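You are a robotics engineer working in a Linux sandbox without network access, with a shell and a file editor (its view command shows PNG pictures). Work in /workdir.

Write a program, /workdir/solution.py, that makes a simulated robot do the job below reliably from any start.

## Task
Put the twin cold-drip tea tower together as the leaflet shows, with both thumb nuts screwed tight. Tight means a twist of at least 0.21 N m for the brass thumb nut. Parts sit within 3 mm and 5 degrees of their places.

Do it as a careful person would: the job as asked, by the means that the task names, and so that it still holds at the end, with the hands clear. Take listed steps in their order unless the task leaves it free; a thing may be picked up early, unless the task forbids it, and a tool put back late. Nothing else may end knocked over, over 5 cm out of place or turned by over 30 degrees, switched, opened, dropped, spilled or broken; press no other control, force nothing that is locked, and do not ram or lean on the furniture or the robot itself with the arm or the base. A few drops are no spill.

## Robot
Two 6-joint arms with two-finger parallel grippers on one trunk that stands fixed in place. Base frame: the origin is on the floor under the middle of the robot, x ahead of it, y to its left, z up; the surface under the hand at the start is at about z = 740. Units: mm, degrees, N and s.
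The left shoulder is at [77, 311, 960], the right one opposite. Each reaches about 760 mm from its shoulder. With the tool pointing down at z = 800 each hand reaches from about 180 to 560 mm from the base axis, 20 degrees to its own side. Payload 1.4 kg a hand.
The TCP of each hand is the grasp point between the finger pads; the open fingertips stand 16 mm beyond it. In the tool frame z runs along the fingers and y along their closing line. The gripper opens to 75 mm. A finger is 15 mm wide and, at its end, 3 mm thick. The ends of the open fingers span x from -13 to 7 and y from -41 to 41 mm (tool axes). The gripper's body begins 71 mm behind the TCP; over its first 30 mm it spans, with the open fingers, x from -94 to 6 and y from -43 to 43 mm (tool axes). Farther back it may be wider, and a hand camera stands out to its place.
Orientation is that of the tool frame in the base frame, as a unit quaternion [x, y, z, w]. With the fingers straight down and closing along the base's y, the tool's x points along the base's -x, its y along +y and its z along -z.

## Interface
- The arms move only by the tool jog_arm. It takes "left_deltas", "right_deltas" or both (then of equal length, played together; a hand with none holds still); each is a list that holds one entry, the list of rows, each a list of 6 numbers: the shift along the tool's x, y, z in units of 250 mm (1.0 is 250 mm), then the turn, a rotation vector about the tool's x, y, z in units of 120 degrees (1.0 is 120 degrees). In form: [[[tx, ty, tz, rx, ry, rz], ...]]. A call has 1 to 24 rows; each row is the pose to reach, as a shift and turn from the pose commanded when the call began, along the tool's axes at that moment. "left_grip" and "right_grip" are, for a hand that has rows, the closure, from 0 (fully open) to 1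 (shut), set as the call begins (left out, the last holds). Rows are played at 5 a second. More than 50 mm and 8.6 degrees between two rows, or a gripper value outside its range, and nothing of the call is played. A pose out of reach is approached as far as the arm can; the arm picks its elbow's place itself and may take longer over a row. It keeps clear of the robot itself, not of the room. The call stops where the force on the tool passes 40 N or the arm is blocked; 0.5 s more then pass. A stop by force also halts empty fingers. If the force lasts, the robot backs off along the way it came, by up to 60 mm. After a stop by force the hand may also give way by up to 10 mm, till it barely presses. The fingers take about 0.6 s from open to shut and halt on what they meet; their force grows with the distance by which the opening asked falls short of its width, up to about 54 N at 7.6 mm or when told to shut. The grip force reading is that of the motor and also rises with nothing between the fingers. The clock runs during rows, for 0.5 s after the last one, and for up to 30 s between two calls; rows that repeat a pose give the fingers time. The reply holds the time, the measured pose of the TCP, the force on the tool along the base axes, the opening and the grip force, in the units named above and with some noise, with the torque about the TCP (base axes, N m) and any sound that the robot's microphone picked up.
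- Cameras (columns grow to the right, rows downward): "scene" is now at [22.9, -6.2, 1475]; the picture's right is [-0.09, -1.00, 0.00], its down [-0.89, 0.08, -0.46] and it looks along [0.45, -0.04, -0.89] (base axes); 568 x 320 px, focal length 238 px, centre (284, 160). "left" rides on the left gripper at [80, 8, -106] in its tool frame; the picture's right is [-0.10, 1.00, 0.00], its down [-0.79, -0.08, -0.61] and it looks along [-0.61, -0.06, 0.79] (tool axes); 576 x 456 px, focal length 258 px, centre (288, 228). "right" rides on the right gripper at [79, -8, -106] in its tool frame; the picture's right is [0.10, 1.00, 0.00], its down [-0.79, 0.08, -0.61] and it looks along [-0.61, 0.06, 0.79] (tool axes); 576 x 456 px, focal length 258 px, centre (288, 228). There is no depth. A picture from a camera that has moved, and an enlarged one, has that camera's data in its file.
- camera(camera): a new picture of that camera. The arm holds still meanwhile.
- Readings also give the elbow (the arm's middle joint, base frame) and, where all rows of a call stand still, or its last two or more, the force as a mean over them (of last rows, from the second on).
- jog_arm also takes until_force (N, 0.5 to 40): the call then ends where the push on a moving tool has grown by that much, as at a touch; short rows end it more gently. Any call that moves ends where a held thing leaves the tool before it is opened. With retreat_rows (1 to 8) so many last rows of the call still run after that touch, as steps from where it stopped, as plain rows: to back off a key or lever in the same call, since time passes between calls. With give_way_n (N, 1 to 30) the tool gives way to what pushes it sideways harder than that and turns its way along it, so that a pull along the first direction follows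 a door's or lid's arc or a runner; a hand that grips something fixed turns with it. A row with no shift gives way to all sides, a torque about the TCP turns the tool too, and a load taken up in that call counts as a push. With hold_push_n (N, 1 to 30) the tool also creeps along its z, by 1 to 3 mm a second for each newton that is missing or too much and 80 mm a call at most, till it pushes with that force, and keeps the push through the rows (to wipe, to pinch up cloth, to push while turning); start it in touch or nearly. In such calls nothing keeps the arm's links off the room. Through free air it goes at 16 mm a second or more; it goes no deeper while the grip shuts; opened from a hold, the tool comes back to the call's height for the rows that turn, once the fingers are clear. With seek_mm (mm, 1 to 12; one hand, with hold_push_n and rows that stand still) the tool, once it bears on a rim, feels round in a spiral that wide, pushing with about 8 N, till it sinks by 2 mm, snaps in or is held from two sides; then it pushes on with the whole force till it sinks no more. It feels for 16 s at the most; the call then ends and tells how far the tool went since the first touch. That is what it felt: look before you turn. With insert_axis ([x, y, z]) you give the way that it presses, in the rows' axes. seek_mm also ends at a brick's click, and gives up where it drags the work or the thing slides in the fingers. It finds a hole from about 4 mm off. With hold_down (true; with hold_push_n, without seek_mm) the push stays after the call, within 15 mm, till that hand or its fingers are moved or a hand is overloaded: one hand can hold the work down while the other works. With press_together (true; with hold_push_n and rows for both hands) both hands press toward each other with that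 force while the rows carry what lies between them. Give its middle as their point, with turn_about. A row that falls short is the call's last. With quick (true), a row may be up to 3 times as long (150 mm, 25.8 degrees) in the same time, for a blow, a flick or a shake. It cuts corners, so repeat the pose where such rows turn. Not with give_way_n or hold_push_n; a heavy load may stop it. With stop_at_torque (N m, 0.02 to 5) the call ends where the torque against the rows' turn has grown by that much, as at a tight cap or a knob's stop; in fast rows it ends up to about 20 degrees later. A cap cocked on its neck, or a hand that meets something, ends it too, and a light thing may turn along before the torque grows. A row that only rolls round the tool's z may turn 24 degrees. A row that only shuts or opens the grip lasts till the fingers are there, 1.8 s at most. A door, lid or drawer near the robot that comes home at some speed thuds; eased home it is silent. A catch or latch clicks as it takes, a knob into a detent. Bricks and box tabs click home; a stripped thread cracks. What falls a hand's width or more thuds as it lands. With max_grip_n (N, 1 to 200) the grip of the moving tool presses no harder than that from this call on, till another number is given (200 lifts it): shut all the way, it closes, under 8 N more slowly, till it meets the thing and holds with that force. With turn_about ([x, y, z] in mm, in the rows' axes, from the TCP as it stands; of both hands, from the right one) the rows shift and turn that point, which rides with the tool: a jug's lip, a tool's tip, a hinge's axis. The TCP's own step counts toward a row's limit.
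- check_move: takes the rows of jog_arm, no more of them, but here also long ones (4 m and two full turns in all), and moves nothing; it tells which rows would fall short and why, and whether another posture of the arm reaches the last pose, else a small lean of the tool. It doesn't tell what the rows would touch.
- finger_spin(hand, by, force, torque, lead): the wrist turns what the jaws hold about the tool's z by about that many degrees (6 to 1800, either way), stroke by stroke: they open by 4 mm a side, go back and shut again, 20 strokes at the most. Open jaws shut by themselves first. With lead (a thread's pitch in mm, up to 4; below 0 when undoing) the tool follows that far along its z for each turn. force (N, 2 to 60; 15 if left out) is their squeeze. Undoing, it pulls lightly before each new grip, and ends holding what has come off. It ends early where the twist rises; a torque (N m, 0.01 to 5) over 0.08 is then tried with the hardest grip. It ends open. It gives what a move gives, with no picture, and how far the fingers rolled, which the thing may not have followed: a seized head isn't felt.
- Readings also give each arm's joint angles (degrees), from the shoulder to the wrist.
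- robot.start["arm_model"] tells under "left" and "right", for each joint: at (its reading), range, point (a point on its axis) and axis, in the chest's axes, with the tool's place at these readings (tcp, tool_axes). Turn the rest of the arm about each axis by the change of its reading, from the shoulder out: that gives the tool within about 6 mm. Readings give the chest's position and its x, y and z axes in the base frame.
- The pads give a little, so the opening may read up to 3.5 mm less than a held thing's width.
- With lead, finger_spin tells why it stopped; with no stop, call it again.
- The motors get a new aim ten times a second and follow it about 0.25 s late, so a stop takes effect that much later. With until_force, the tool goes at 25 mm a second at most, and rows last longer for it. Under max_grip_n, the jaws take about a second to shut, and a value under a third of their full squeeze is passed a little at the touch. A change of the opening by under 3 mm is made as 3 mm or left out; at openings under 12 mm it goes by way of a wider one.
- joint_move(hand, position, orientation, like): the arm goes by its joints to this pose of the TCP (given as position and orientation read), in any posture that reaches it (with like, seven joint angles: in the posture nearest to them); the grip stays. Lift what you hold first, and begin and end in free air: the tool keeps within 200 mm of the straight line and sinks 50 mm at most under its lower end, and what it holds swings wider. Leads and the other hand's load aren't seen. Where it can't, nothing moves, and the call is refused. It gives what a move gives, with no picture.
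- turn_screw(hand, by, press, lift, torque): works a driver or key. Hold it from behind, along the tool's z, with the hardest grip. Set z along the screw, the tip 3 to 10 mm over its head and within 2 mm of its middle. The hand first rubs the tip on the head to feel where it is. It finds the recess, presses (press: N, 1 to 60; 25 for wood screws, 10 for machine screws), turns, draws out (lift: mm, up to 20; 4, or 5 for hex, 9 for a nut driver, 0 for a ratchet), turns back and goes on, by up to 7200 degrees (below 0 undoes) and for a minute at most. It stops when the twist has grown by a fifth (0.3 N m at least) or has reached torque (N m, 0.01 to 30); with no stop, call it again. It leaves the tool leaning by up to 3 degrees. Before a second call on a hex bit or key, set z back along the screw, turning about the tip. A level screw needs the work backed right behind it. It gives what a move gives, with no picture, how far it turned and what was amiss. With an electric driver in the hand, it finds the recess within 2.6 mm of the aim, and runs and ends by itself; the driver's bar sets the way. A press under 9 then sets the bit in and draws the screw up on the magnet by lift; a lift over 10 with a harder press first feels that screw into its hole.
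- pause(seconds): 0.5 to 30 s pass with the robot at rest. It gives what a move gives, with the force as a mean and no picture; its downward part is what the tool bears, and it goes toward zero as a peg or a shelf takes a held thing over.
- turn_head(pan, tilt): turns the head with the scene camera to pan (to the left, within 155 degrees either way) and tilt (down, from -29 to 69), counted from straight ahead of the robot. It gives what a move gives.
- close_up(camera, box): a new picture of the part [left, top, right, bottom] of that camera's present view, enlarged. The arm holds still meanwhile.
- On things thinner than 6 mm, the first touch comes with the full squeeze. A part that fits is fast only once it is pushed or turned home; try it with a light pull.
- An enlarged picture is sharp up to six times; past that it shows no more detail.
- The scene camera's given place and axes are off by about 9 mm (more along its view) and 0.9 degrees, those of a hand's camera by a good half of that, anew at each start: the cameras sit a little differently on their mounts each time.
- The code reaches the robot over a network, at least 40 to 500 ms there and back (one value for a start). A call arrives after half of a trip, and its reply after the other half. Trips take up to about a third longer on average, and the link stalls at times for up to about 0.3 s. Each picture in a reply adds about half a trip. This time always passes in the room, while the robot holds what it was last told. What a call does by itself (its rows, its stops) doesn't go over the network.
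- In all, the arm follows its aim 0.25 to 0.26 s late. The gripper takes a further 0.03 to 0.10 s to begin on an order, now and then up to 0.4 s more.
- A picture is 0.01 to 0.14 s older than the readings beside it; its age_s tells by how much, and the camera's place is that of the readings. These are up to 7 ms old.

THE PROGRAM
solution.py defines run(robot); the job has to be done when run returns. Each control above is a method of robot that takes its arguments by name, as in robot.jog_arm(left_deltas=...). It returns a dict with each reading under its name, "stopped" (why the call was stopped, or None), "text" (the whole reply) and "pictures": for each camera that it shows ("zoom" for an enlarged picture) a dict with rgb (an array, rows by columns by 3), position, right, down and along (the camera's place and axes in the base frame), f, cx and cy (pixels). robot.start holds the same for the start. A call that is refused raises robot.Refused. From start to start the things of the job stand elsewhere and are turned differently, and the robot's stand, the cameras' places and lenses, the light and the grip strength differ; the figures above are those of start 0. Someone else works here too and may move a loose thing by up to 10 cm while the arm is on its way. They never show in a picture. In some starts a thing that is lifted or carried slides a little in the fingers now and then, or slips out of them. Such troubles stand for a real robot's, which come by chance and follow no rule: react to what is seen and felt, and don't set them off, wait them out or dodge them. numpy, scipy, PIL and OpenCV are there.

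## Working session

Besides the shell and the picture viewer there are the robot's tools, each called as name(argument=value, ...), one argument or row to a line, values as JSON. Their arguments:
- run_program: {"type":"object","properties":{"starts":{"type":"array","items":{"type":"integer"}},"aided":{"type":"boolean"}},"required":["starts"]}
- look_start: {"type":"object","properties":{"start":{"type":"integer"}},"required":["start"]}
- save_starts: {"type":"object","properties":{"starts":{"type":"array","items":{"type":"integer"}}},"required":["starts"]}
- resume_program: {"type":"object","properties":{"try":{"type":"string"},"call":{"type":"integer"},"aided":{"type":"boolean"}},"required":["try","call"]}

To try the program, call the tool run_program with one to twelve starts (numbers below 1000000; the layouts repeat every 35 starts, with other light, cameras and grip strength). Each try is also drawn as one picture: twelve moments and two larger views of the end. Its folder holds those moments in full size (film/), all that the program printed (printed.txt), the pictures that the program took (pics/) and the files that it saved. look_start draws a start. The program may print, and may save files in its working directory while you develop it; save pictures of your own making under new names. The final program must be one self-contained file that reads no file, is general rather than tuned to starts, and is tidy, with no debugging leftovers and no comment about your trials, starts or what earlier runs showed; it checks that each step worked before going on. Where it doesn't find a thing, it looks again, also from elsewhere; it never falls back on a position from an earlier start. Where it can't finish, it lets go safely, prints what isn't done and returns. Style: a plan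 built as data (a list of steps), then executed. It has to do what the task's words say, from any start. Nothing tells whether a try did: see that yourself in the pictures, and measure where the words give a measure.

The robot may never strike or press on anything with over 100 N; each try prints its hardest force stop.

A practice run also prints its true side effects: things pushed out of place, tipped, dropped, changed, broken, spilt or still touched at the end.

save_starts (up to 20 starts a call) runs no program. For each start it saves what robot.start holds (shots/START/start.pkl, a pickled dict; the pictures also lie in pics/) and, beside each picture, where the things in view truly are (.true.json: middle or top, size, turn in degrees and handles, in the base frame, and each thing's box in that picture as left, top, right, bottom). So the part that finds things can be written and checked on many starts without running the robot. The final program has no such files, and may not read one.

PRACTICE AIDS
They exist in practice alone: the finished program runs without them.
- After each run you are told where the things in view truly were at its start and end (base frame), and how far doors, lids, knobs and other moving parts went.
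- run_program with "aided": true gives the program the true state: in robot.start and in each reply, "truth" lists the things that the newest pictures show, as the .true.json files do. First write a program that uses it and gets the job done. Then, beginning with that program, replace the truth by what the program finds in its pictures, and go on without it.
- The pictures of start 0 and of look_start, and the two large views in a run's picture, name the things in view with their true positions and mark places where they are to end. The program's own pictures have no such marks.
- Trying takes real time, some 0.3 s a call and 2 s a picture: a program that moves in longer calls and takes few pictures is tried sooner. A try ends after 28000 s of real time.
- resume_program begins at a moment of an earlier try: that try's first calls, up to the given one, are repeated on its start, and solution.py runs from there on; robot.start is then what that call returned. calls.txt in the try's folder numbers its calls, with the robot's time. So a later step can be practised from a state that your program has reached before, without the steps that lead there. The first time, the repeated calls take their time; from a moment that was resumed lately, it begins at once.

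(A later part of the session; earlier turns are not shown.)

```bash
cd /workdir; cat src/70_grasps.py src/90_plan.py
```

```text
# ---------------------------------------------------------------------------- choosing grasps

class Hold(NamedTuple):
    height: float     # of the grasp point on the part
    width: float      # of the part there
    depth: float      # how far beyond the TCP the grasp point lies on the fingers


class Manner(NamedTuple):
    """How a kind of part is handled."""
    holds: tuple      # best first
    lift: float       # how far the part is raised straight up from where it rests
    play: float       # how far off its lower end may be as it enters
    hover: float = 5  # how far over the mouth it is lined up


MANNERS = {
    "spacer": Manner((Hold(86, 24, 0), Hold(72, 24, 0), Hold(76, 24, 10)), 50, 1.2),
    "flask": Manner((Hold(40, 58, 3),), 40, 0.9),
    "shelf": Manner((Hold(9, 56, 6), Hold(14, 56, 6)), 40, 0.7, 9),
    "chamber": Manner((Hold(60, 46, 0), Hold(46, 46, 0)), 45, 1.5),
    "filter": Manner((Hold(61, 13, 5), Hold(60, 13, 13)), 40, 0.8),
    "nut": Manner((Hold(13.5, 30, 6), Hold(11, 30, 9)), 40, 0.6),
    "tank": Manner((Hold(76, 56, 0), Hold(58, 56, 0)), 45, 1.5),
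    "lid": Manner((Hold(18.5, 57, 6),), 40, 0.9),
    "needle": Manner((Hold(90.5, 18, 6), Hold(87, 18, 12)), 105, 1.0),
}
SHELF_HOLDS = (-121, -60, -30, 0, 30, 50, 65, 80)
TRESTLE = Shape().box((-130, 130), (-70, 70), (-30, 0))
SWEEP = Shape().box((-95, 60), (-50, 50), (-170, 16))
REVERSIBLE = ("spacer", "nut", "shelf")
STANDOFF = 70.0
STROKE_STEP = 7.2     # degrees between the tool poses of a stroke around a nut


class Grasp(NamedTuple):
    merit: float
    ease: float
    hand: Hand
    hold: Hold
    source: np.ndarray    # the part's pose where it is taken
    pick: np.ndarray      # the tool's pose on the part there, in the part's frame
    back: np.ndarray      # the direction from which the hand comes
    target: np.ndarray    # the part's pose where it is left
    place: np.ndarray     # the tool's pose on the part there


def opening_for(hold):
    return min(FULL_WIDTH, hold.width + 20)


def leaning(hold, pitch):
    """The tool's pose on a part with the fingers closing across it, leaning by the pitch."""
    return shift(0, 0, hold.height) @ spin(1, np.pi - pitch * DEG) @ shift(0, 0, -hold.depth)


@functools.cache
def tool_poses(hand, kind, hold):
    """Rows of tool poses on a part, which differ within a row by a symmetry of the part, and the merit of each row."""
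    flat = kind == "shelf"
    xs, pitches = np.array(list(itertools.product(SHELF_HOLDS if flat else [0], range(-40, 65, 4) if flat else range(-170, 190, 10)))).T
    rows, skin = moved(leaning(hold, pitches), np.outer(xs, (1, 0, 0))), hand.body.skin(15)
    merits = -2 * MANNERS[kind].holds.index(hold) - 3 * (pitches < 0) - np.abs(pitches - 35) / 30 - 0.12 * np.abs(xs)
    free = clearance(apply(rows, skin), np.zeros(len(skin)), [Thing(SHAPES[kind], np.eye(4))], 30) > 6
    return spin(2, np.arange(0, 360, 180 if flat else 15) * DEG) @ rows[free, None], merits[free]


def ease(rig, hand, tools, stops, obstacles):
    """How comfortably the hand works around each tool pose; not above zero where it cannot.

    A stop is an offset from the poses, the opening there, and the least room that it needs."""
    score, stances = np.full(len(tools), 12.0), [hand.angles_for(moved(tools, offset)) for offset, _, _ in stops]
    for q in stances:
        score = np.minimum(score, leeway(q) - 2)
    for q, (_, opening, least) in zip(stances, stops):
        alive = np.flatnonzero(score > 0)
        room = rig.room(hand, q[alive], opening, obstacles, enough=14) - least
        score[alive] = np.minimum(score[alive], room if least > 0 else np.where(room > 0, 12, room))
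    return score


def ease_of_leaving(rig, hand, tools, opening, obstacles):
    """Ease of the free hand's way to or from the tool poses, along its fingers or from above, and that way."""
    ways = np.array([-tools[:, :3, 2], 0 * tools[:, :3, 2] + UP])
    scores = np.array([ease(rig, hand, tools, [(share * STANDOFF * way + 4 * UP, opening, 2) for share in (0.25, 0.6, 1)], obstacles)
                       for way in ways]) - [[0], [0.5]]
    return scores.max(0), ways[scores.argmax(0), np.arange(len(tools))]


def ease_of_visit(rig, hand, tools, rise, width, opening, obstacles):
    """Ease of taking or leaving a part at the tool poses and of carrying it over the rise, and the free hand's way."""
    stops = [(0 * UP, opening, -1), (7 * UP, opening, 2)] + [(z * UP, width, 2) for z in np.linspace(rise, 0, int(rise / 35) + 1, False)]
    score, ways = ease(rig, hand, tools, stops, obstacles), np.zeros((len(tools), 3))
    alive = np.flatnonzero(score > 0)
    if len(alive):
        leaving, ways[alive] = ease_of_leaving(rig, hand, tools[alive], opening, obstacles)
        score[alive] = np.minimum(score[alive], leaving)
    return score, ways


class Site:
    """A pose at which a part is taken or left, with the ease of every hand's every hold there."""

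    def __init__(self, rig, part, T, rise, taking=True, partners=()):
        """With partners, only the rows of tool poses that serve at one of those sites are tried."""
        self.kind, self.T, self.eases, self.ways = part.kind, T, {}, {}
        obstacles = [thing for thing in rig.things if thing is not part]
        if part.kind == "shelf" and T[2, 3] < TABLE + 40:
            obstacles.append(Thing(TRESTLE, T))
        for key in itertools.product(rig.hands, MANNERS[part.kind].holds):
            hand, hold = key
            tools = T @ tool_poses(hand, part.kind, hold)[0]
            tried = np.abs(tools[..., 2, 1]) < 0.26
            if partners:
                tried &= np.max([partner.eases[key].max(1) for partner in partners], 0)[:, None] > 0
            self.eases[key], self.ways[key] = np.zeros(tried.shape), np.zeros(tried.shape + (3,))
            if tried.any():
                opening = opening_for(hold) if taking else hold.width + 12
                eases, ways = ease_of_visit(rig, hand, tools[tried], rise, hold.width, opening, obstacles)
                eyes = (moved(tools[tried], STANDOFF * ways) @ hand.mount)[:, :3, 3]
                blind = hidden(eyes, apply(T, hold.height * UP), planes_of(obstacles + [DECK])) & taking
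                self.eases[key][tried], self.ways[key][tried] = np.where(blind, eases / 6, eases), ways

    def scope(self):
        """The sum of all eases."""
        return sum(np.maximum(eases, 0).sum() for eases in self.eases.values())


def best_grasp(rig, source, target):
    """The best way to take a part at one site and leave it at another, or None. A rig that has had to retry varies its choice."""
    found = []
    for (hand, hold), picks in source.eases.items():
        places, (holds, merits) = target.eases[hand, hold], tool_poses(hand, source.kind, hold)
        worst = np.minimum(picks[:, :, None], places[:, None])
        if worst.max() > 0:
            starts, ends = hand.angles_for(source.T @ holds)[:, :, None], hand.angles_for(target.T @ holds)[:, None]
            pairs = 2 * worst + 0.3 * (picks[:, :, None] + places[:, None]) + merits[:, None, None]
            pairs -= np.abs(starts - ends).max(-1) + 1.5 * np.abs(ends[..., 4] - np.pi / 2)
            pairs += rig.variety * rig.random.normal(size=(len(pairs), 1, pairs.shape[2]))
            row, i, j = np.unravel_index(np.where(worst > 0, pairs, -np.inf).argmax(), pairs.shape)
            found.append(Grasp(pairs[row, i, j], worst[row, i, j], hand, hold, source.T, holds[row, i],
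                               source.ways[hand, hold][row, i], target.T, holds[row, j]))
    return max(found, key=lambda grasp: grasp.merit, default=None)


def frames_of(part):
    """The poses by which a resting part may be reckoned: either end up if both are alike, and with y level if it lies."""
    frames = [part.T]
    if part.kind in REVERSIBLE:
        frames.append(part.T @ moved(spin(1, np.pi), 2 * part.shape.centre()))
        frames = [T for T in frames if T[2, 2] > -0.5]
    return [T if part.kind == "shelf" or standing(T) else T @ spin(2, np.arctan2(T[2, 1], T[2, 0])) for T in frames]


def free_places(rig, part, lying=False):
    """Poses in which a part can be left on bare table, the roomiest and handiest first."""
    poses = [T for T in resting_poses(part.kind, lying)[::5 if part.kind == "shelf" or lying else 1] if (abs(T[2, 2]) < 0.3) == lying]
    spots = np.array(list(itertools.product(range(220, 600, 25), range(-475, 500, 25), [0])), float)
    poses = moved(np.array(poses)[:, None], spots).reshape(-1, 4, 4)
    poses[:, 2, 3] -= apply(poses, np.vstack(part.shape.corners))[..., 2].min(1) - TABLE
    skin = apply(poses, part.shape.skin(20))
    room = np.minimum(rig.map.bare_around(skin).min(1) + 12, clearance(skin, np.zeros(skin.shape[1]), [t for t in rig.things if t is not part], 70))
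    merits = room - 0.15 * np.hypot(poses[:, 0, 3] - 390, np.abs(poses[:, 1, 3]) - 170)
    return poses[[k for k in np.argsort(-merits) if room[k] > 18]]


class Option(NamedTuple):
    merit: float
    ease: float
    part: Thing
    grasp: Grasp


def halts(rig, part, site, goal):
    """Options for moving a part to a handier place on the table. Those that leave the goal out of reach have no ease."""
    options = []
    for lying in [False] * (part.kind != "needle") + [True] * (part.kind == "needle" or part.kind in TOPPLES and not standing(site.T)):
        places = free_places(rig, part, lying)
        axes = places[:, :3, 0] * places[:, :1, 0] if part.kind == "shelf" else places[:, :3, 2]
        for T in places[distinct(np.c_[places[:, :3, 3], 350 * axes], 110, 45)]:
            halt = Site(rig, part, T, MANNERS[part.kind].lift, True, [site, goal])
            legs = best_grasp(rig, site, halt), best_grasp(rig, halt, goal)
            if all(legs):
                options.append(Option(min(leg.merit for leg in legs) - 6, min(leg.ease for leg in legs), part, legs[0]))
                if options[-1].ease > 6 or sum(option.ease > 0 for option in options) > 7:
                    return options
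            elif legs[0] and legs[0].ease > 2 and np.linalg.norm(T[:3, 3] - site.T[:3, 3]) > 60:
                options.append(Option(legs[0].merit - 100 - 0.1 * np.hypot(T[0, 3] - 400, T[1, 3]), 0, part, legs[0]))
    return options


def plan_transfer(rig, parts, seat, rise):
    """The best option for taking one of the parts to the seat, or else to a handier place on the table, or None."""
    sites = [(part, Site(rig, part, T, MANNERS[part.kind].lift)) for part in parts for T in frames_of(part)]
    grasps = [(part, best_grasp(rig, site, Site(rig, part, seat, rise, False, [site]))) for part, site in sites]
    options = [Option(grasp.merit, grasp.ease, part, grasp) for part, grasp in grasps if grasp]
    for part, site in sorted(sites, key=lambda entry: -entry[1].scope()):
        if site.scope() and all(option.ease <= (6 if part.kind == "shelf" else 3.5) for option in options):
            options += halts(rig, part, site, Site(rig, part, seat, rise, False))
    return max(options, key=lambda option: option.merit, default=None)


def hook_poses(out):
    """Tool poses that put the shut fingertips into a hole at the origin, and how steeply each would ride out of it in a pull."""
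    swing, lean, roll = np.array(list(itertools.product(range(-90, 91, 30), range(0, 41, 8), range(0, 360, 20)))).T * DEG
    tools = spin(2, swing) @ spin(1, np.pi + lean) @ spin(2, roll) @ shift(3, 0, -9)
    tips = apply(tools, np.vstack([finger_shape(side).skin(2) for side in SIDES]))
    fitting = (np.hypot(tips[..., 0], tips[..., 1]) * (tips[..., 2] < 0)).max(1) < 11
    return tools[fitting], (out @ tools[fitting, :3, :3] @ [(0, -0.5), (0, 0), (-1, -0.87)]).max(1)


def plan_drag(rig, shelf):
    """A hand, its pose in a hole of a shelf, its way there, the pull that draws the shelf out, and the slide that the shelf makes."""
    others, out = [thing for thing in rig.things if thing is not shelf], unit(shelf.T[:3, 1] * (1, 1, 0) * shelf.T[0, 1])
    (hooks, ramps), skin, found = hook_poses(out), shelf.shape.skin(15), []
    for hand, arm, length in itertools.product(rig.hands, np.outer(SIDES, SEAT_X * shelf.T[:3, 0]), (32, 46, 60)):
        tools, pull, pivot = moved(hooks, shelf.centre() + arm + 6 * UP), length * out, shelf.centre() - 2 * arm
        turns = np.linspace(0.3, 1, 3) * np.arctan2(np.cross(arm, pull - 5 * out)[2], 3 * SEAT_X ** 2)
        slides = shift(*pivot) @ spin(2, turns) @ shift(*-pivot)
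        if clearance(apply(slides @ shelf.T, skin), np.zeros(len(skin)), others, 20).min() > 4:
            eases, ways = ease_of_leaving(rig, hand, tools, 0, rig.things)
            eases = np.minimum(eases, ease(rig, hand, tools, [(0 * UP, 0, 0), (6 * UP, 0, 3), (pull / 2, 0, 0), (pull + 30 * UP, 0, 3)], others))
            merits = eases - 12 * np.maximum(ramps, 0.2) + 0.15 * length - 0.3 * arm[0] + rig.variety * rig.random.normal(size=len(eases))
            found += [(merits[k], hand, tools[k], ways[k], pull, slides[-1]) for k in np.flatnonzero(eases > 0)]
            NOTE("drag", hand.name, arm, length, int((eases > 0).sum()), len(eases), *[v[np.where(eases > 0, merits, -99).argmax()] for v in (eases, ramps, merits)])
    if not found:
        raise Trouble("no hand can take the shelf or draw it out")
    return max(found, key=lambda entry: entry[0])[1:]


def plan_stroke(rig, nut, opening):
    """The hand and the tool poses of the longest clockwise stroke around a nut, and the way to its first pose."""
    obstacles, found = [thing for thing in rig.things if thing is not nut], []
    for hand, pitch in itertools.product(rig.hands, range(30, 100, 10)):
        tools = rig.base.T @ nut.seat @ spin(2, np.arange(0, -360, -STROKE_STEP) * DEG) @ leaning(MANNERS["nut"].holds[0], pitch)
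        eases, q = ease(rig, hand, tools, [(0 * UP, opening, 0), (8 * UP, opening, 2)], obstacles), hand.angles_for(tools)
        good = (eases > 3) & (np.abs(q - np.roll(q, 1, 0)).max(1) < 15 * DEG)
        if good.any():
            leaving, ways = ease_of_leaving(rig, hand, moved(tools, 6 * UP), opening, obstacles)
            onward = (np.arange(len(tools))[:, None] + np.arange(20)) % len(tools)
            runs = np.cumprod(good[onward], 1) * (leaving > 1)[:, None]
            merits = (runs * (1.4 + 0.03 * eases[onward])).sum(1) - abs(pitch - 50) / 12 + rig.variety * rig.random.normal()
            first = merits.argmax()
            found.append((merits[first], hand, tools[onward[first][runs[first] > 0]], ways[first]))
    found = [entry for entry in found if len(entry[2]) > 4]
    if not found:
        raise Trouble("no hand can turn the nut")
    return max(found, key=lambda entry: entry[0])[1:]


# ---------------------------------------------------------------------------- the plan

class Step(NamedTuple):
    action: Callable
    kind: str = "table"
    x: float = 0.0        # where the part sits along the base
    z: float = 0.0        # the height of its lower end over the table when the step is done
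    entry: float = 0.0    # the height at which its lower end first meets the tower
    host: str = "base"    # the kind of part that takes it

    def __str__(self):
        return f"{self.action.__name__.replace('_', ' ')}: {self.kind}" + f" at {self.x:.0f} mm along, {self.z:.0f} mm up" * bool(self.z)


def foreseen(rig, step, emptied):
    """A copy of the rig with the tower as it will be at a step. If emptied, the kinds of parts used up by then are gone."""
    earlier, future = [s for s in PLAN[:PLAN.index(step)] if s.action is fit_part], copy.copy(rig)
    gone = {s.kind for s in earlier if emptied} - {step.kind}
    future.things = [t for t in rig.things if t.kind not in gone] + [Thing(SHAPES[s.kind], place_of(rig, s)) for s in earlier]
    return future


def last_step(kind):
    return next(step for step in PLAN[::-1] if step.action is fit_part and step.kind == kind)


def movable(rig):
    return [thing for thing in rig.loose() if thing.kind in MANNERS and not in_caddy(caddy_of(rig), thing)]


def move_aside(rig, part, keep_clear=()):
    """Moves a part to a place from which it can go to its seat when its turn comes. False if there is none."""
    step = last_step(part.kind)
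    goal, crowded = Site(foreseen(rig, step, True), part, place_of(rig, step), rise_of(step), False), foreseen(rig, step, False)
    crowded.things += keep_clear
    site = Site(rig, part, frames_of(part)[0], MANNERS[part.kind].lift)
    options = [option for option in halts(crowded, part, site, goal) if option.ease > 0]
    if options:
        grasp = max(options, key=lambda option: option.merit).grasp
        take(rig, part, grasp)
        lift_off(rig, grasp.hand)
        put_down(rig, grasp.hand, grasp.target)
    return bool(options)


def bring_forward(rig, _):
    """Moves those parts to handier places that the tower would shut off as it grows."""
    for part in [thing for thing in movable(rig) if np.linalg.norm(thing.centre() - rig.base.centre()) < 320]:
        if Site(foreseen(rig, last_step(part.kind), True), part, frames_of(part)[0], MANNERS[part.kind].lift).scope() < 40:
            move_aside(rig, part)


def make_room(rig, parts, step):
    """Moves a loose part away that keeps the hands from bringing one of the parts to the step's seat. False if none does."""
    ends = np.array([thing.centre() for thing in parts] + [place_of(rig, step)[:3, 3]])
    for blocker in sorted(set(movable(rig)) - set(parts), key=lambda thing: np.linalg.norm(ends - thing.centre(), axis=1).min()):
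        cleared = copy.copy(rig)
        cleared.things = [thing for thing in rig.things if thing is not blocker]
        option = plan_transfer(cleared, parts, seat_of(rig, step), rise_of(step))
        if option and option.ease > 0:
            grasp = option.grasp
            NOTE("blocker", blocker.kind, blocker.centre(), option.ease)
            needed = [Thing(SWEEP, T) for T in (grasp.source @ grasp.pick, grasp.target @ grasp.place)]
            if move_aside(rig, blocker, needed + [Thing(option.part.shape, grasp.target), Thing(blocker.shape, blocker.T)]):
                return True
    return False


def pair(action, kind, x, *rest):
    return [Step(action, kind, side * x, *rest) for side in SIDES]


PLAN = [
    Step(survey),
    Step(bring_forward),
    *pair(fit_part, "spacer", ROD_X, SLAB, ROD_TOP),
    *pair(fit_part, "flask", SEAT_X, 17, SLAB),
    Step(fit_part, "shelf", 0, 122, ROD_TOP),
    *pair(fit_part, "chamber", SEAT_X, 114, 134, "shelf"),
    *pair(fit_part, "filter", SEAT_X, 139, 186, "chamber"),
    *pair(fit_part, "spacer", ROD_X, 134, ROD_TOP),
    Step(fit_part, "shelf", 0, 234, ROD_TOP),
    *pair(fit_part, "nut", ROD_X, 253.5, ROD_TOP),
    *pair(screw_tight, "nut", ROD_X, 246, 246, "shelf"),
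    *pair(fit_part, "tank", SEAT_X, 226, 246, "shelf"),
    *pair(fit_part, "lid", SEAT_X, 311, 318, "tank"),
    *pair(fit_part, "needle", SEAT_X, 253, 330, "lid"),
]
ATTEMPTS = 12


def free_hands(rig, step):
    """Leaves what a hand still holds in a safe place."""
    for hand in rig.hands:
        part = hand.held
        if part:
            hand.held = None
            rig.set_opening(hand, 0)
            if hand.width < EMPTY:
                part.T = moved(part.T, (TABLE + 20 - part.centre()[2]) * UP)
                forget(rig, part)
                continue
            hand.held, hand.bias = part, np.zeros(6)
            if entered(part, seat_of(rig, step), step) or not withdraw(rig, hand, seat_of(rig, step), step):
                let_go(rig, hand)
            else:
                set_aside(rig, hand)


def carry_out(rig, step):
    """Does a step. After a mishap it frees the hands, takes stock and tries again in a somewhat different way."""
    for attempt in range(ATTEMPTS):
        rig.variety = min(1.5 * attempt, 5)
        try:
            if attempt and step.action is not survey:
                free_hands(rig, step)
                take_stock(rig, [(step.kind, place_of(rig, step))] * (step.action is fit_part))
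            step.action(rig, step)
            return True
        except Trouble as trouble:
            print(f"{step}: {trouble}")
    return False


def run(robot):
    rig = Rig(robot)
    undone = list(itertools.dropwhile(functools.partial(carry_out, rig), PLAN))
    try:
        if undone:
            free_hands(rig, undone[0])
        for hand in rig.hands:
            rig.travel(hand, PARKED)
    except Trouble as trouble:
        print(f"The hands could not be cleared: {trouble}")
    print("Not done: " + "; ".join(map(str, undone)) if undone else "The tower is built and both nuts are tight.")
```

```bash
cd /workdir; cat src/80_skills.py
```

```text
# ---------------------------------------------------------------------------- taking and leaving parts

LIGHT_GRIP, FULL_GRIP = 12, 200


def confirm(rig, hand, part):
    """Measures a resting part from close by, and forgets it if it is not there. One that is hidden is taken to lie as it did."""
    points = part.centre() + 1.25 * (part.corners() - part.centre())
    fit, sightings = locate(rig, [rig.look(eye, points, 20 if eye else 8) for eye in (hand, None)], part, (3, 12),
                            either_way=not standing(part.T) and part.kind not in REVERSIBLE)
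    TRACE(fit, "confirm")
    if sightings[0].count < 12 and (fit or sightings[1].count < 20):
        return
    if not fit or not sightings[0].used:
        forget(rig, part)
        rig.refuted.append((part.kind, part.centre()))
        raise Trouble(f"the {part.kind} is not where it was")
    fit.polish()
    NOTE("confirmed", twist_of(inverse(part.T) @ fit.pose(fit.anchor(part))))
    fit.commit()


def squared(grip, kind):
    """A grip as the flat fingers leave it: the part's axis lies midway between them."""
    axis = grip[:3, 2] * (1, 0, 1)
    turn = turn_onto(grip[:3, 1], np.array([0, np.sign(grip[1, 1]), 0])) if kind == "shelf" else turn_onto(grip[:3, 2], axis)
    grip = pose(turn) @ grip
    return moved(grip, (0, -grip[1, 3], 0))


def approach(rig, hand, part, T, back, opening):
    """Goes near a resting part, measures it, and comes from behind to a tool pose that is given in the part's frame."""
    believed = part.T
    rig.travel(rig.other(hand), PARKED)
    rig.travel(hand, hand.angles_for(moved(believed @ T, STANDOFF * back + 4 * UP)), opening)
    confirm(rig, hand, part)
    if np.linalg.norm(part.T[:3, 3] - believed[:3, 3]) > 10 or angle_between(part.T[:3, 2], believed[:3, 2]) > 15 * DEG:
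        raise Trouble(f"the {part.kind} has moved")
    rig.glide(hand, moved(part.T @ T, 35 * back + 3 * UP), 15)
    rig.settle(hand, moved(part.T @ T, 22 * back + 2 * UP), back, 1.3)
    rig.glide(hand, part.T @ T, 5)
    NOTE("at grasp", twist_of(inverse(part.T @ T) @ hand.tool()))
    if np.linalg.norm((hand.tool() - part.T @ T)[:3, 3]) > 5 + 0.5 * rig.variety:
        rig.glide(hand, moved(part.T @ T, STANDOFF * back + 4 * UP))
        raise Trouble(f"something keeps the hand from the {part.kind}")


def draw_out(rig, parts):
    """Draws one of the parts out into the open, if it is a shelf that lies too close to the robot's deck."""
    part = max(parts, key=lambda thing: thing.centre()[0] * (thing.centre()[0] < 270))
    if part.kind != "shelf" or part.centre()[0] >= 270:
        raise Trouble(f"no hand can take the {part.kind} to its place")
    hand, T, back, pull, slide = plan_drag(rig, part)
    approach(rig, hand, part, inverse(part.T) @ T, back, 0)
    hand.bias = np.zeros(6)
    rig.glide(hand, moved(hand.wanted(), pull), 4)
    part.T = slide @ part.T
    rig.glide(hand, moved(hand.wanted(), 25 * back - 4 * unit(pull)), 5)
    back_off(rig, hand)
    confirm(rig, hand, part)


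def take(rig, part, grasp):
    """Goes to a part, measures it, and shuts the fingers on it."""
    hand, opening, part.T = grasp.hand, opening_for(grasp.hold), grasp.source
    NOTE("grasp", hand.name, grasp.merit, grasp.ease, part.T[:3, 3], grasp.hold, float(np.degrees(np.arctan2(np.hypot(*grasp.pick[:2, 2]), -grasp.pick[2, 2]))), grasp.pick[:3, 3], grasp.target[:3, 3])
    approach(rig, hand, part, grasp.pick, grasp.back, opening)
    rig.set_opening(hand, 0, max_grip_n=FULL_GRIP)
    NOTE("shut", twist_of(inverse(part.T @ grasp.pick) @ hand.tool()), hand.width)
    width = hand.width
    if abs(width - grasp.hold.width) > 5:
        rig.set_opening(hand, opening)
        rig.glide(hand, moved(part.T @ grasp.pick, STANDOFF * grasp.back + 4 * UP))
        forget(rig, part)
        rig.refuted += [(part.kind, part.centre())] * int(width < EMPTY)
        raise Trouble(f"the fingers missed the {part.kind}")
    part.T = part.T @ grasp.pick @ inverse(grasp.place)
    hand.held, hand.grip, hand.bias = part, squared(inverse(hand.tool()) @ part.T, part.kind), hand.aim - hand.q
    hand.origin = None if in_caddy(caddy_of(rig), part) else part.T


def check_grip(rig, hand, nearby=np.zeros((0, 3))):
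    """Looks at the held part and at points around it. Gives the fit that tells how it lies in the fingers, and the views.

    A part that is all but hidden is taken to lie as it did."""
    views = [rig.look(eye, np.vstack([hand.held.corners(), nearby]), 14 if eye else 8) for eye in (hand, None)]
    fit, sightings = locate(rig, views, hand.held, (2, 7, 16))
    if not fit and max(s.count for s in sightings) > 20:
        KEEP_VIEW(rig, views[0], "lost")
        raise Trouble(f"the {hand.held.kind} cannot be made out between the fingers")
    return fit or Fit(rig), views


def back_off(rig, hand, without=None):
    """Draws the free hand back the way that has most room."""
    obstacles = [thing for thing in rig.things if thing is not without]
    eases, ways = ease_of_leaving(rig, hand, hand.tool()[None], hand.width, obstacles)
    hand.bias = np.zeros(6)
    rig.glide(hand, moved(hand.tool(), (STANDOFF if eases[0] > -3 else 30) * ways[0] + 4 * UP), 9)


def let_go(rig, hand):
    """Takes the strain off a part that rests, opens the fingers and draws the hand back."""
    part, hand.held = hand.held, None
    rig.play(hand, np.array([hand.q, hand.q]))
    rig.set_opening(hand, min(FULL_WIDTH, hand.width + 14))
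    back_off(rig, hand, part)


def lift_off(rig, hand):
    """Raises the held part from its rest. A needle locks in its hole if the wrist sags, so the sag of a pull is allowed for."""
    lift, start = MANNERS[hand.held.kind].lift, hand.tool()
    if hand.held.kind != "needle" or hand.origin is not None:
        return rig.glide(hand, moved(hand.wanted(), lift * UP), 8)
    hand.bias = np.zeros(6)
    for pull in (1.8, 3.2):
        for goal in np.linspace(15, lift, 4):
            q = hand.angles_for(moved(start, np.outer(np.linspace(hand.tool()[2, 3] - start[2, 3], goal, 7).clip(None, goal), UP)))
            rig.play(hand, q + hand.strain(q, pull * UP))
            NOTE("pull", pull, goal, twist_of(inverse(pose(at=start[:3, 3])) @ hand.tool() @ inverse(pose(start[:3, :3]))), FORCE(hand))
            if hand.tool()[2, 3] - start[2, 3] < goal - 8 - 0.1 * goal:
                break
        else:
            return
    rig.glide(hand, start, 5)
    let_go(rig, hand)
    raise Trouble("the needle binds in its hole")


def put_down(rig, hand, T):
    """Carries the held part to a pose on the table and leaves it there."""
    part = hand.held
    rig.travel(hand, hand.angles_for(moved(T, 35 * UP) @ inverse(hand.grip)))
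    try:
        check_grip(rig, hand)[0].commit()
    except Trouble:
        if rig.variety < 3:
            raise
    rig.settle(hand, moved(T, 9 * UP) @ inverse(hand.grip), UP, 1.5, apply(hand.grip, key_points(part.kind)))
    rig.glide(hand, moved(T, -4 * UP) @ inverse(hand.grip), 2)
    part.T = pose(T[:3, :3], (*part.T[:2, 3], T[2, 3]))
    NOTE("put down", twist_of(inverse(T) @ hand.tool() @ hand.grip))
    let_go(rig, hand)


def set_aside(rig, hand):
    """Puts the held part down wherever its grip allows, upright if it can be, or else back where it was."""
    part = hand.held
    rig.lost.add(part.kind)
    obstacles, sides = [thing for thing in rig.things if thing is not part], spin(2, np.arange(0, 360, 15) * DEG)
    for lying in [False] * (part.kind != "needle") + [True] * (part.kind != "shelf"):
        places = (free_places(rig, part, lying)[:600:3, None] @ (sides[::12] if part.kind == "shelf" else sides)).reshape(-1, 4, 4)
        places = places[np.abs((places @ inverse(hand.grip))[:, 2, 1]) < 0.15]
        places = places[np.sort(rig.random.permutation(len(places))[:1200])]
        eases = ease_of_visit(rig, hand, places @ inverse(hand.grip), 40, hand.width, hand.width + 14, obstacles)[0]
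        if len(places) and eases.max() > 0:
            return put_down(rig, hand, places[np.minimum(eases, 8).argmax()])
    if hand.origin is None:
        raise Trouble(f"there is no place to put the {part.kind} down")
    put_down(rig, hand, hand.origin)


# ---------------------------------------------------------------------------- seating parts

class Rubbing(NamedTuple):
    radii: tuple      # at which the spiral begins and ends
    force: float
    depth: float      # how far below where the part hangs the spiral is aimed


SEEKING = Rubbing((1.5, 4.5), 1.5, 1), Rubbing((4.5, 8), 1.5, 1)
EASING = Rubbing((1.5, 2.5), 2.5, 6), Rubbing((3, 4.5), 2.5, 6)
# Where a part is tried, in mm from its seat toward the hand and across; the soft arm lets it slide away from the hand as it bears.
AIMS = (0.6, 0), (0.6, 1.5), (0.6, -1.5), (2.2, 0), (-1, 0), (0.6, 0)


def place_of(rig, step):
    return rig.base.T @ shift(step.x, 0, step.z)


def built(rig, kind, step):
    """The part of a kind on the tower that is nearest to a step's place."""
    return min((t for t in rig.tower() if t.kind == kind), key=lambda t: np.linalg.norm(t.seat[:3, 3] - (step.x, 0, step.z)))


def seat_of(rig, step, centred=False):
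    """Where the step's part has to enter, given where the part that takes it has come to be. If centred, only its height counts."""
    host, mouth = built(rig, step.host, step), np.array([step.x, 0, step.entry])
    off = apply(host.T @ inverse(host.seat), mouth) - apply(rig.base.T, mouth)
    return moved(place_of(rig, step), off * UP if centred else off)


def rise_of(step):
    """How far over its seat a part is brought."""
    return step.entry - step.z + 17


def key_points(kind):
    """The points of a part that have to be in line as it enters."""
    if kind == "shelf":
        return np.array([(-ROD_X, 0, 0), (ROD_X, 0, 0), (0, 60, 0)])
    return np.array([(0, 0, 0), (0, 0, 50)])


def offsets(part, seat):
    """How far to the side of a seat a part is, and how far above it its highest entering point."""
    points = apply(inverse(seat) @ part.T, key_points(part.kind)[:2 if part.kind == "shelf" else 1])
    return np.hypot(np.abs(points[:, 0]) - ROD_X * (part.kind == "shelf"), points[:, 1]).max(), points[:, 2].max()


def entered(part, seat, step):
    aside, height = offsets(part, seat)
    return aside < 7 and height < step.entry - step.z - 2.5


def sight(rig, hand, step):
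    """Measures the held part against the tower. Gives the step from true poses to the arm's own reckoning."""
    part, host = hand.held, built(rig, step.host, step)
    mouth = np.array([step.x, 0, min(step.entry - 20, part.T[2, 3] - TABLE)])
    fit, views = check_grip(rig, hand, apply(rig.base.T, around(mouth, 45)))
    tower = [fit.spot_tower(view, {host} - {rig.base}, least=0.4) for view in views]
    for view in views * (host is not rig.base):
        fit.spot(view, host, least=0.4)
    fit.polish()
    TRACE(fit, "sight")
    if not any(s.used for s in tower) and max(s.count for s in tower) > 150:
        raise Trouble("the tower is not where it was")
    NOTE("doubt", [fit.doubt(fit.place(part, views[0]), p, fit.anchor(host)) for p in key_points(part.kind)], "grip change", twist_of(fit.pose(fit.anchor(part)) @ inverse(hand.grip)))
    fit.commit()
    if part.kind == "spacer":
        fit.trim_head()
    NOTE("head", float(twist_of(rig.head_error)[3] / DEG), float(rig.head_swing[3] / DEG))
    return hand.tool() @ inverse(fit.pose(fit.tool(hand, views[0])))


def line_up(rig, hand, step, aim):
    """Brings the held part to hover over its seat, shifted by the aim, and gives that pose of the seat in the arm's own reckoning."""
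    points, manner = key_points(step.kind), MANNERS[step.kind]
    seat = moved(sight(rig, hand, step) @ seat_of(rig, step), aim)
    for _ in range(3):
        hover = moved(seat, (step.entry - step.z + manner.hover) * UP)
        rig.settle(hand, hover @ inverse(hand.grip), UP, 0.8 * manner.play, apply(hand.grip, points))
        seat = moved(sight(rig, hand, step) @ seat_of(rig, step), aim)
        NOTE("hover", *(offsets(hand.held, seat) - np.array([0, step.entry - step.z])), twist_of(inverse(seat) @ hand.held.T))
        if offsets(hand.held, seat)[0] < 1.3 * manner.play and angle_between(hand.held.T[:3, 2], UP) < 2.5 * DEG:
            break
    return seat


def rub(rig, hand, T, rubbing):
    """Presses down at a pose and circles about it in a widening spiral."""
    rows = np.arange(20)
    reach, turn = np.interp(rows, (1, 4, 15, 18), (0, *rubbing.radii, 0)), rows + rig.random.uniform(0, 2 * np.pi)
    q = hand.angles_for(moved(T, np.c_[reach * np.cos(turn), reach * np.sin(turn), 0 * rows]))
    rig.play(hand, q + hand.bias + hand.strain(q, -rubbing.force * UP) * np.interp(rows, (-1, 2, 16, 19), (0, 1, 1, 0))[:, None])


def lower(rig, hand, seat, goal, enough, pace, rubbings):
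    """Lowers the held part toward a height over its seat, rubbing it about where it hangs. True once it is low enough."""
    for rubbing in (*rubbings, None):
        rig.glide(hand, moved(seat, goal * UP) @ inverse(hand.grip), pace)
        aside, height = offsets(hand.held, seat)
        NOTE("lower", goal, enough, "height", height, twist_of(inverse(seat) @ hand.held.T), FORCE(hand))
        if height < enough or not rubbing:
            return height < enough and aside < 9
        rub(rig, hand, moved(seat, max(goal, height - rubbing.depth) * UP) @ inverse(hand.grip), rubbing)


def withdraw(rig, hand, seat, step):
    """Lifts the held part off its seat, level and in short stages. False if it hangs fast there."""
    aside, height = offsets(hand.held, seat)
    for goal in np.arange(height + 6, rise_of(step), 7) if aside < 15 else []:
        rig.glide(hand, moved(seat, goal * UP) @ inverse(hand.grip), 4)
        if offsets(hand.held, seat)[1] < goal - 11:
            return False
    if aside >= 15 or hand.held.kind != "shelf":
        return True
    for _ in range(3):
        holes = apply(inverse(sight(rig, hand, step) @ seat_of(rig, step)) @ hand.held.T, key_points("shelf")[:2])
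        room = holes[:, 2].min() - (step.entry - step.z)
        if room > 2:
            return True
        rig.glide(hand, moved(hand.wanted(), min(10 - room, 15) * UP), 4)
    return False


def enter(rig, hand, step):
    """Lines the held part up and gets its lower end into or onto what takes it. Gives the arm's reckoning there."""
    depth, back = step.entry - step.z, unit(-hand.tool()[:3, 2] * (1, 1, 0))
    for aim in np.array(AIMS) @ [back, np.cross(UP, back)]:
        seat = line_up(rig, hand, step, aim)
        for sinking in (7, 12):
            sunk = lower(rig, hand, seat, max(depth - sinking, 0), depth - 2.5, 2, SEEKING)
            reckoning = sight(rig, hand, step)
            seat = reckoning @ seat_of(rig, step)
            NOTE("entered?", offsets(hand.held, seat), depth)
            if entered(hand.held, seat, step):
                return reckoning
            if not sunk:
                break
        if not withdraw(rig, hand, seat, step):
            break
    raise Trouble(f"the {step.kind} does not enter")


def bring_home(rig, hand, step, reckoning):
    """Carries the entered part down to its seat, and pushes it toward the middle of its place."""
    for _ in range(4):
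        place = reckoning @ seat_of(rig, step, centred=True)
        aside, height = offsets(hand.held, place)
        NOTE("home?", aside, height)
        if height > 2.5:
            for goal in [*np.arange(height - 15, 8, -50), 0]:
                if not lower(rig, hand, place, goal, goal + 9 if goal else 3.5, 6 if goal else 4, EASING):
                    break
        elif aside > 1.4 and step.kind != "nut":
            goal = hand.angles_for(moved(hand.tool(), (place[:3, 3] - hand.held.T[:3, 3]) * (1, 1, 0)))
            rig.play(hand, np.array([goal + share * LAG * np.tanh((goal - hand.q) / (0.1 * DEG)) for share in (0, 0.4, 0.7, 0.7)]))
        else:
            return
        reckoning = sight(rig, hand, step)
        if not entered(hand.held, reckoning @ seat_of(rig, step), step) and step.entry - step.z > 8:
            raise Trouble(f"the {step.kind} has come out again")


def check_seat(rig, views, part, step):
    """Whether a part sits in its place, by the views and if need be by another look. If so, it now belongs to the tower."""
    for look in range(3):
        if look or len(views) < 2:
            views = views + look_closely(rig, part.corners()[::5], 60 + np.ptp(part.corners()[:, :2], axis=0).max() / 4, 0)
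        part.seat = shift(step.x, 0, step.z)
        fit, _ = locate(rig, views, part, (3, 10), True)
        TRACE(fit, "seated")
        if fit:
            fit.polish()
            fit.commit()
            aside, height = offsets(part, seat_of(rig, step, centred=True))
            if part.kind != "shelf":
                aside = np.hypot(*apply(inverse(place_of(rig, step)), part.centre())[:2])
            NOTE("seated", aside, height, twist_of(inverse(place_of(rig, step)) @ part.T))
            if (aside < (2.4 if rig.variety < 3 else 3.3) and height < (5 if part.kind == "nut" else 2.5)
                    and angle_between(part.T[:3, 2], UP) < 3.5 * DEG):
                part.seat = part.seat @ spin(2, heading(part.T) - heading(rig.base.T))
                return True
        part.seat = None
    if not fit:
        forget(rig, part)
    return False


def surroundings(part):
    return np.vstack([part.corners(), around(part.T[:3, 3], 45)])


def fit_part(rig, step):
    """Fetches a part of the step's kind and seats it. One that is already at the seat comes first."""
    parts = [thing for thing in rig.loose() if thing.kind == step.kind]
    for part in parts:
        off = apply(inverse(place_of(rig, step)), part.centre())
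        if np.hypot(*off[:2]) < 30 and off[2] > 0:
            if check_seat(rig, [rig.look(None, surroundings(part))], part, step):
                return
            parts = [part] * (part in rig.things)
    if not parts:
        raise Trouble(f"no {step.kind} is to be found")
    for _ in range(6):
        seat = seat_of(rig, step)
        option = plan_transfer(rig, parts, seat, rise_of(step))
        if not (option and option.ease > 0) and make_room(rig, parts, step):
            continue
        if not option:
            draw_out(rig, parts)
            continue
        part, grasp, hand, parts = option.part, option.grasp, option.grasp.hand, [option.part]
        take(rig, part, grasp)
        if entered(part, seat, step):
            reckoning = sight(rig, hand, step)
            break
        lift_off(rig, hand)
        if grasp.target is seat:
            if not follow_tower(rig, rig.look(None, tower_corners(rig), 30)):
                raise Trouble("the tower is not where it was")
            rig.travel(hand, hand.angles_for(moved(seat_of(rig, step), rise_of(step) * UP) @ inverse(hand.grip)))
            reckoning = enter(rig, hand, step)
            break
        put_down(rig, hand, grasp.target)
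    else:
        raise Trouble(f"the {step.kind} cannot be held so that it goes into place")
    bring_home(rig, hand, step, reckoning)
    let_go(rig, hand)
    part.T = seat_of(rig, step)
    if not check_seat(rig, [rig.look(eye, surroundings(part)) for eye in (hand, None)], part, step):
        raise Trouble(f"the {step.kind} is not seated")


# ---------------------------------------------------------------------------- screwing the nuts

THREAD, NUT_OPENING = 1.25, 48.0
TIGHT = 0.3           # N m; the 0.21 that is asked for, and a margin for the arm's reckoning


def gauge(rig, hand, nut):
    """The nut's height over its seat, and the step from true poses to the arm's own reckoning."""
    view = rig.look(hand, surroundings(nut))
    fit, _ = locate(rig, [view], nut, (3, 12), True)
    TRACE(fit, "gauge")
    if not fit:
        raise Trouble("the nut is not to be seen on its rod")
    fit.polish()
    fit.commit()
    return offsets(nut, rig.base.T @ nut.seat)[1], hand.tool() @ inverse(fit.pose(fit.tool(hand, view)))


def stroke(rig, hand, tools, height, press=0.0, **options):
    """Grips the nut, turns it through the tool poses, lets go and comes back. True if the twist stopped the turn."""
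    turned, rows = np.array([twist_of(T @ inverse(tools[0]))[5] for T in tools]), np.arange(len(tools))
    q = hand.angles_for(moved(tools, np.outer(np.maximum(height + THREAD * turned / (2 * np.pi), 0), UP)))
    pressing, stop = hand.strain(q, -press * UP) * np.clip(np.minimum(rows, rows[::-1]) / 2, 0, 1)[:, None], None
    try:
        rig.play(hand, np.vstack([q[[0] * 4], q + pressing]), 0, **options)
    except Blocked as blocked:
        stop = blocked
    NOTE("stroke", str(stop), MOMENT(hand), FORCE(hand), hand.width, float(np.degrees(twist_of(hand.tool() @ inverse(tools[0]))[5])))
    gripped, back = 25 < hand.width < 33, q[np.abs(q - hand.q).max(1).argmin()::-max(1, int(ROW_TURN / abs(turned[1])))]
    if stop:
        rig.set_opening(hand, NUT_OPENING)
    rig.play(hand, np.vstack([[hand.aim] * 3, back, q[:1]]), NUT_OPENING)
    if not gripped:
        raise Trouble("the fingers missed the nut")
    if stop and "stop_at_torque" not in options:
        raise stop
    return "torque" in str(stop)


def screw_tight(rig, step):
    """Runs a nut down its rod with a light grip, then twists it with the full grip till it resists twice in a row."""
    nut = built(rig, "nut", step)
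    nut.seat = inverse(rig.base.T) @ seat_of(rig, step, centred=True)
    hand, tools, way = plan_stroke(rig, nut, NUT_OPENING)
    NOTE("stroke plan", hand.name, STROKE_STEP * (len(tools) - 1), float(np.degrees(np.arccos(-tools[0][2, 2]))))
    rig.travel(rig.other(hand), PARKED)
    rig.travel(hand, hand.angles_for(moved(tools[0], STANDOFF * way + 10 * UP)), NUT_OPENING)
    height, reckoning = gauge(rig, hand, nut)
    rig.glide(hand, reckoning @ moved(tools[0], height * UP), 6)
    fall, idle = THREAD * STROKE_STEP * (len(tools) - 1) / 360, 0
    for _ in range(40):
        before, (height, reckoning) = height, gauge(rig, hand, nut)
        idle = idle + 1 if before - height < 0.5 * fall else 0
        NOTE("nut height", height, idle)
        if idle > 5:
            raise Trouble("the nut does not go down its thread")
        last = height < 1 or height < 2 and idle > 1
        for count in range(int((max(height, 0) + 0.3) / fall) + 1 if last else int(np.clip((height - 0.6) / fall, 1, 3))):
            stroke(rig, hand, reckoning @ tools, height - count * fall, min(idle, 3.0) + 0.5 * bool(idle), max_grip_n=LIGHT_GRIP)
        if last:
            break
    stops = []
    slow = rig.base.T @ nut.seat @ spin(2, -np.arange(20) * 1.25 * DEG) @ inverse(rig.base.T @ nut.seat) @ tools[0]
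    while stops[-2:] != [True, True] and len(stops) < 14:
        rig.set_opening(hand, 0, max_grip_n=FULL_GRIP)
        stops.append(stroke(rig, hand, reckoning @ slow, 0, stop_at_torque=TIGHT))
    height, _ = gauge(rig, hand, nut)
    NOTE("nut end", height, str(stops))
    back_off(rig, hand, nut)
    if stops[-2:] != [True, True] or height > 1.5:
        raise Trouble("the nut is not tight")
```

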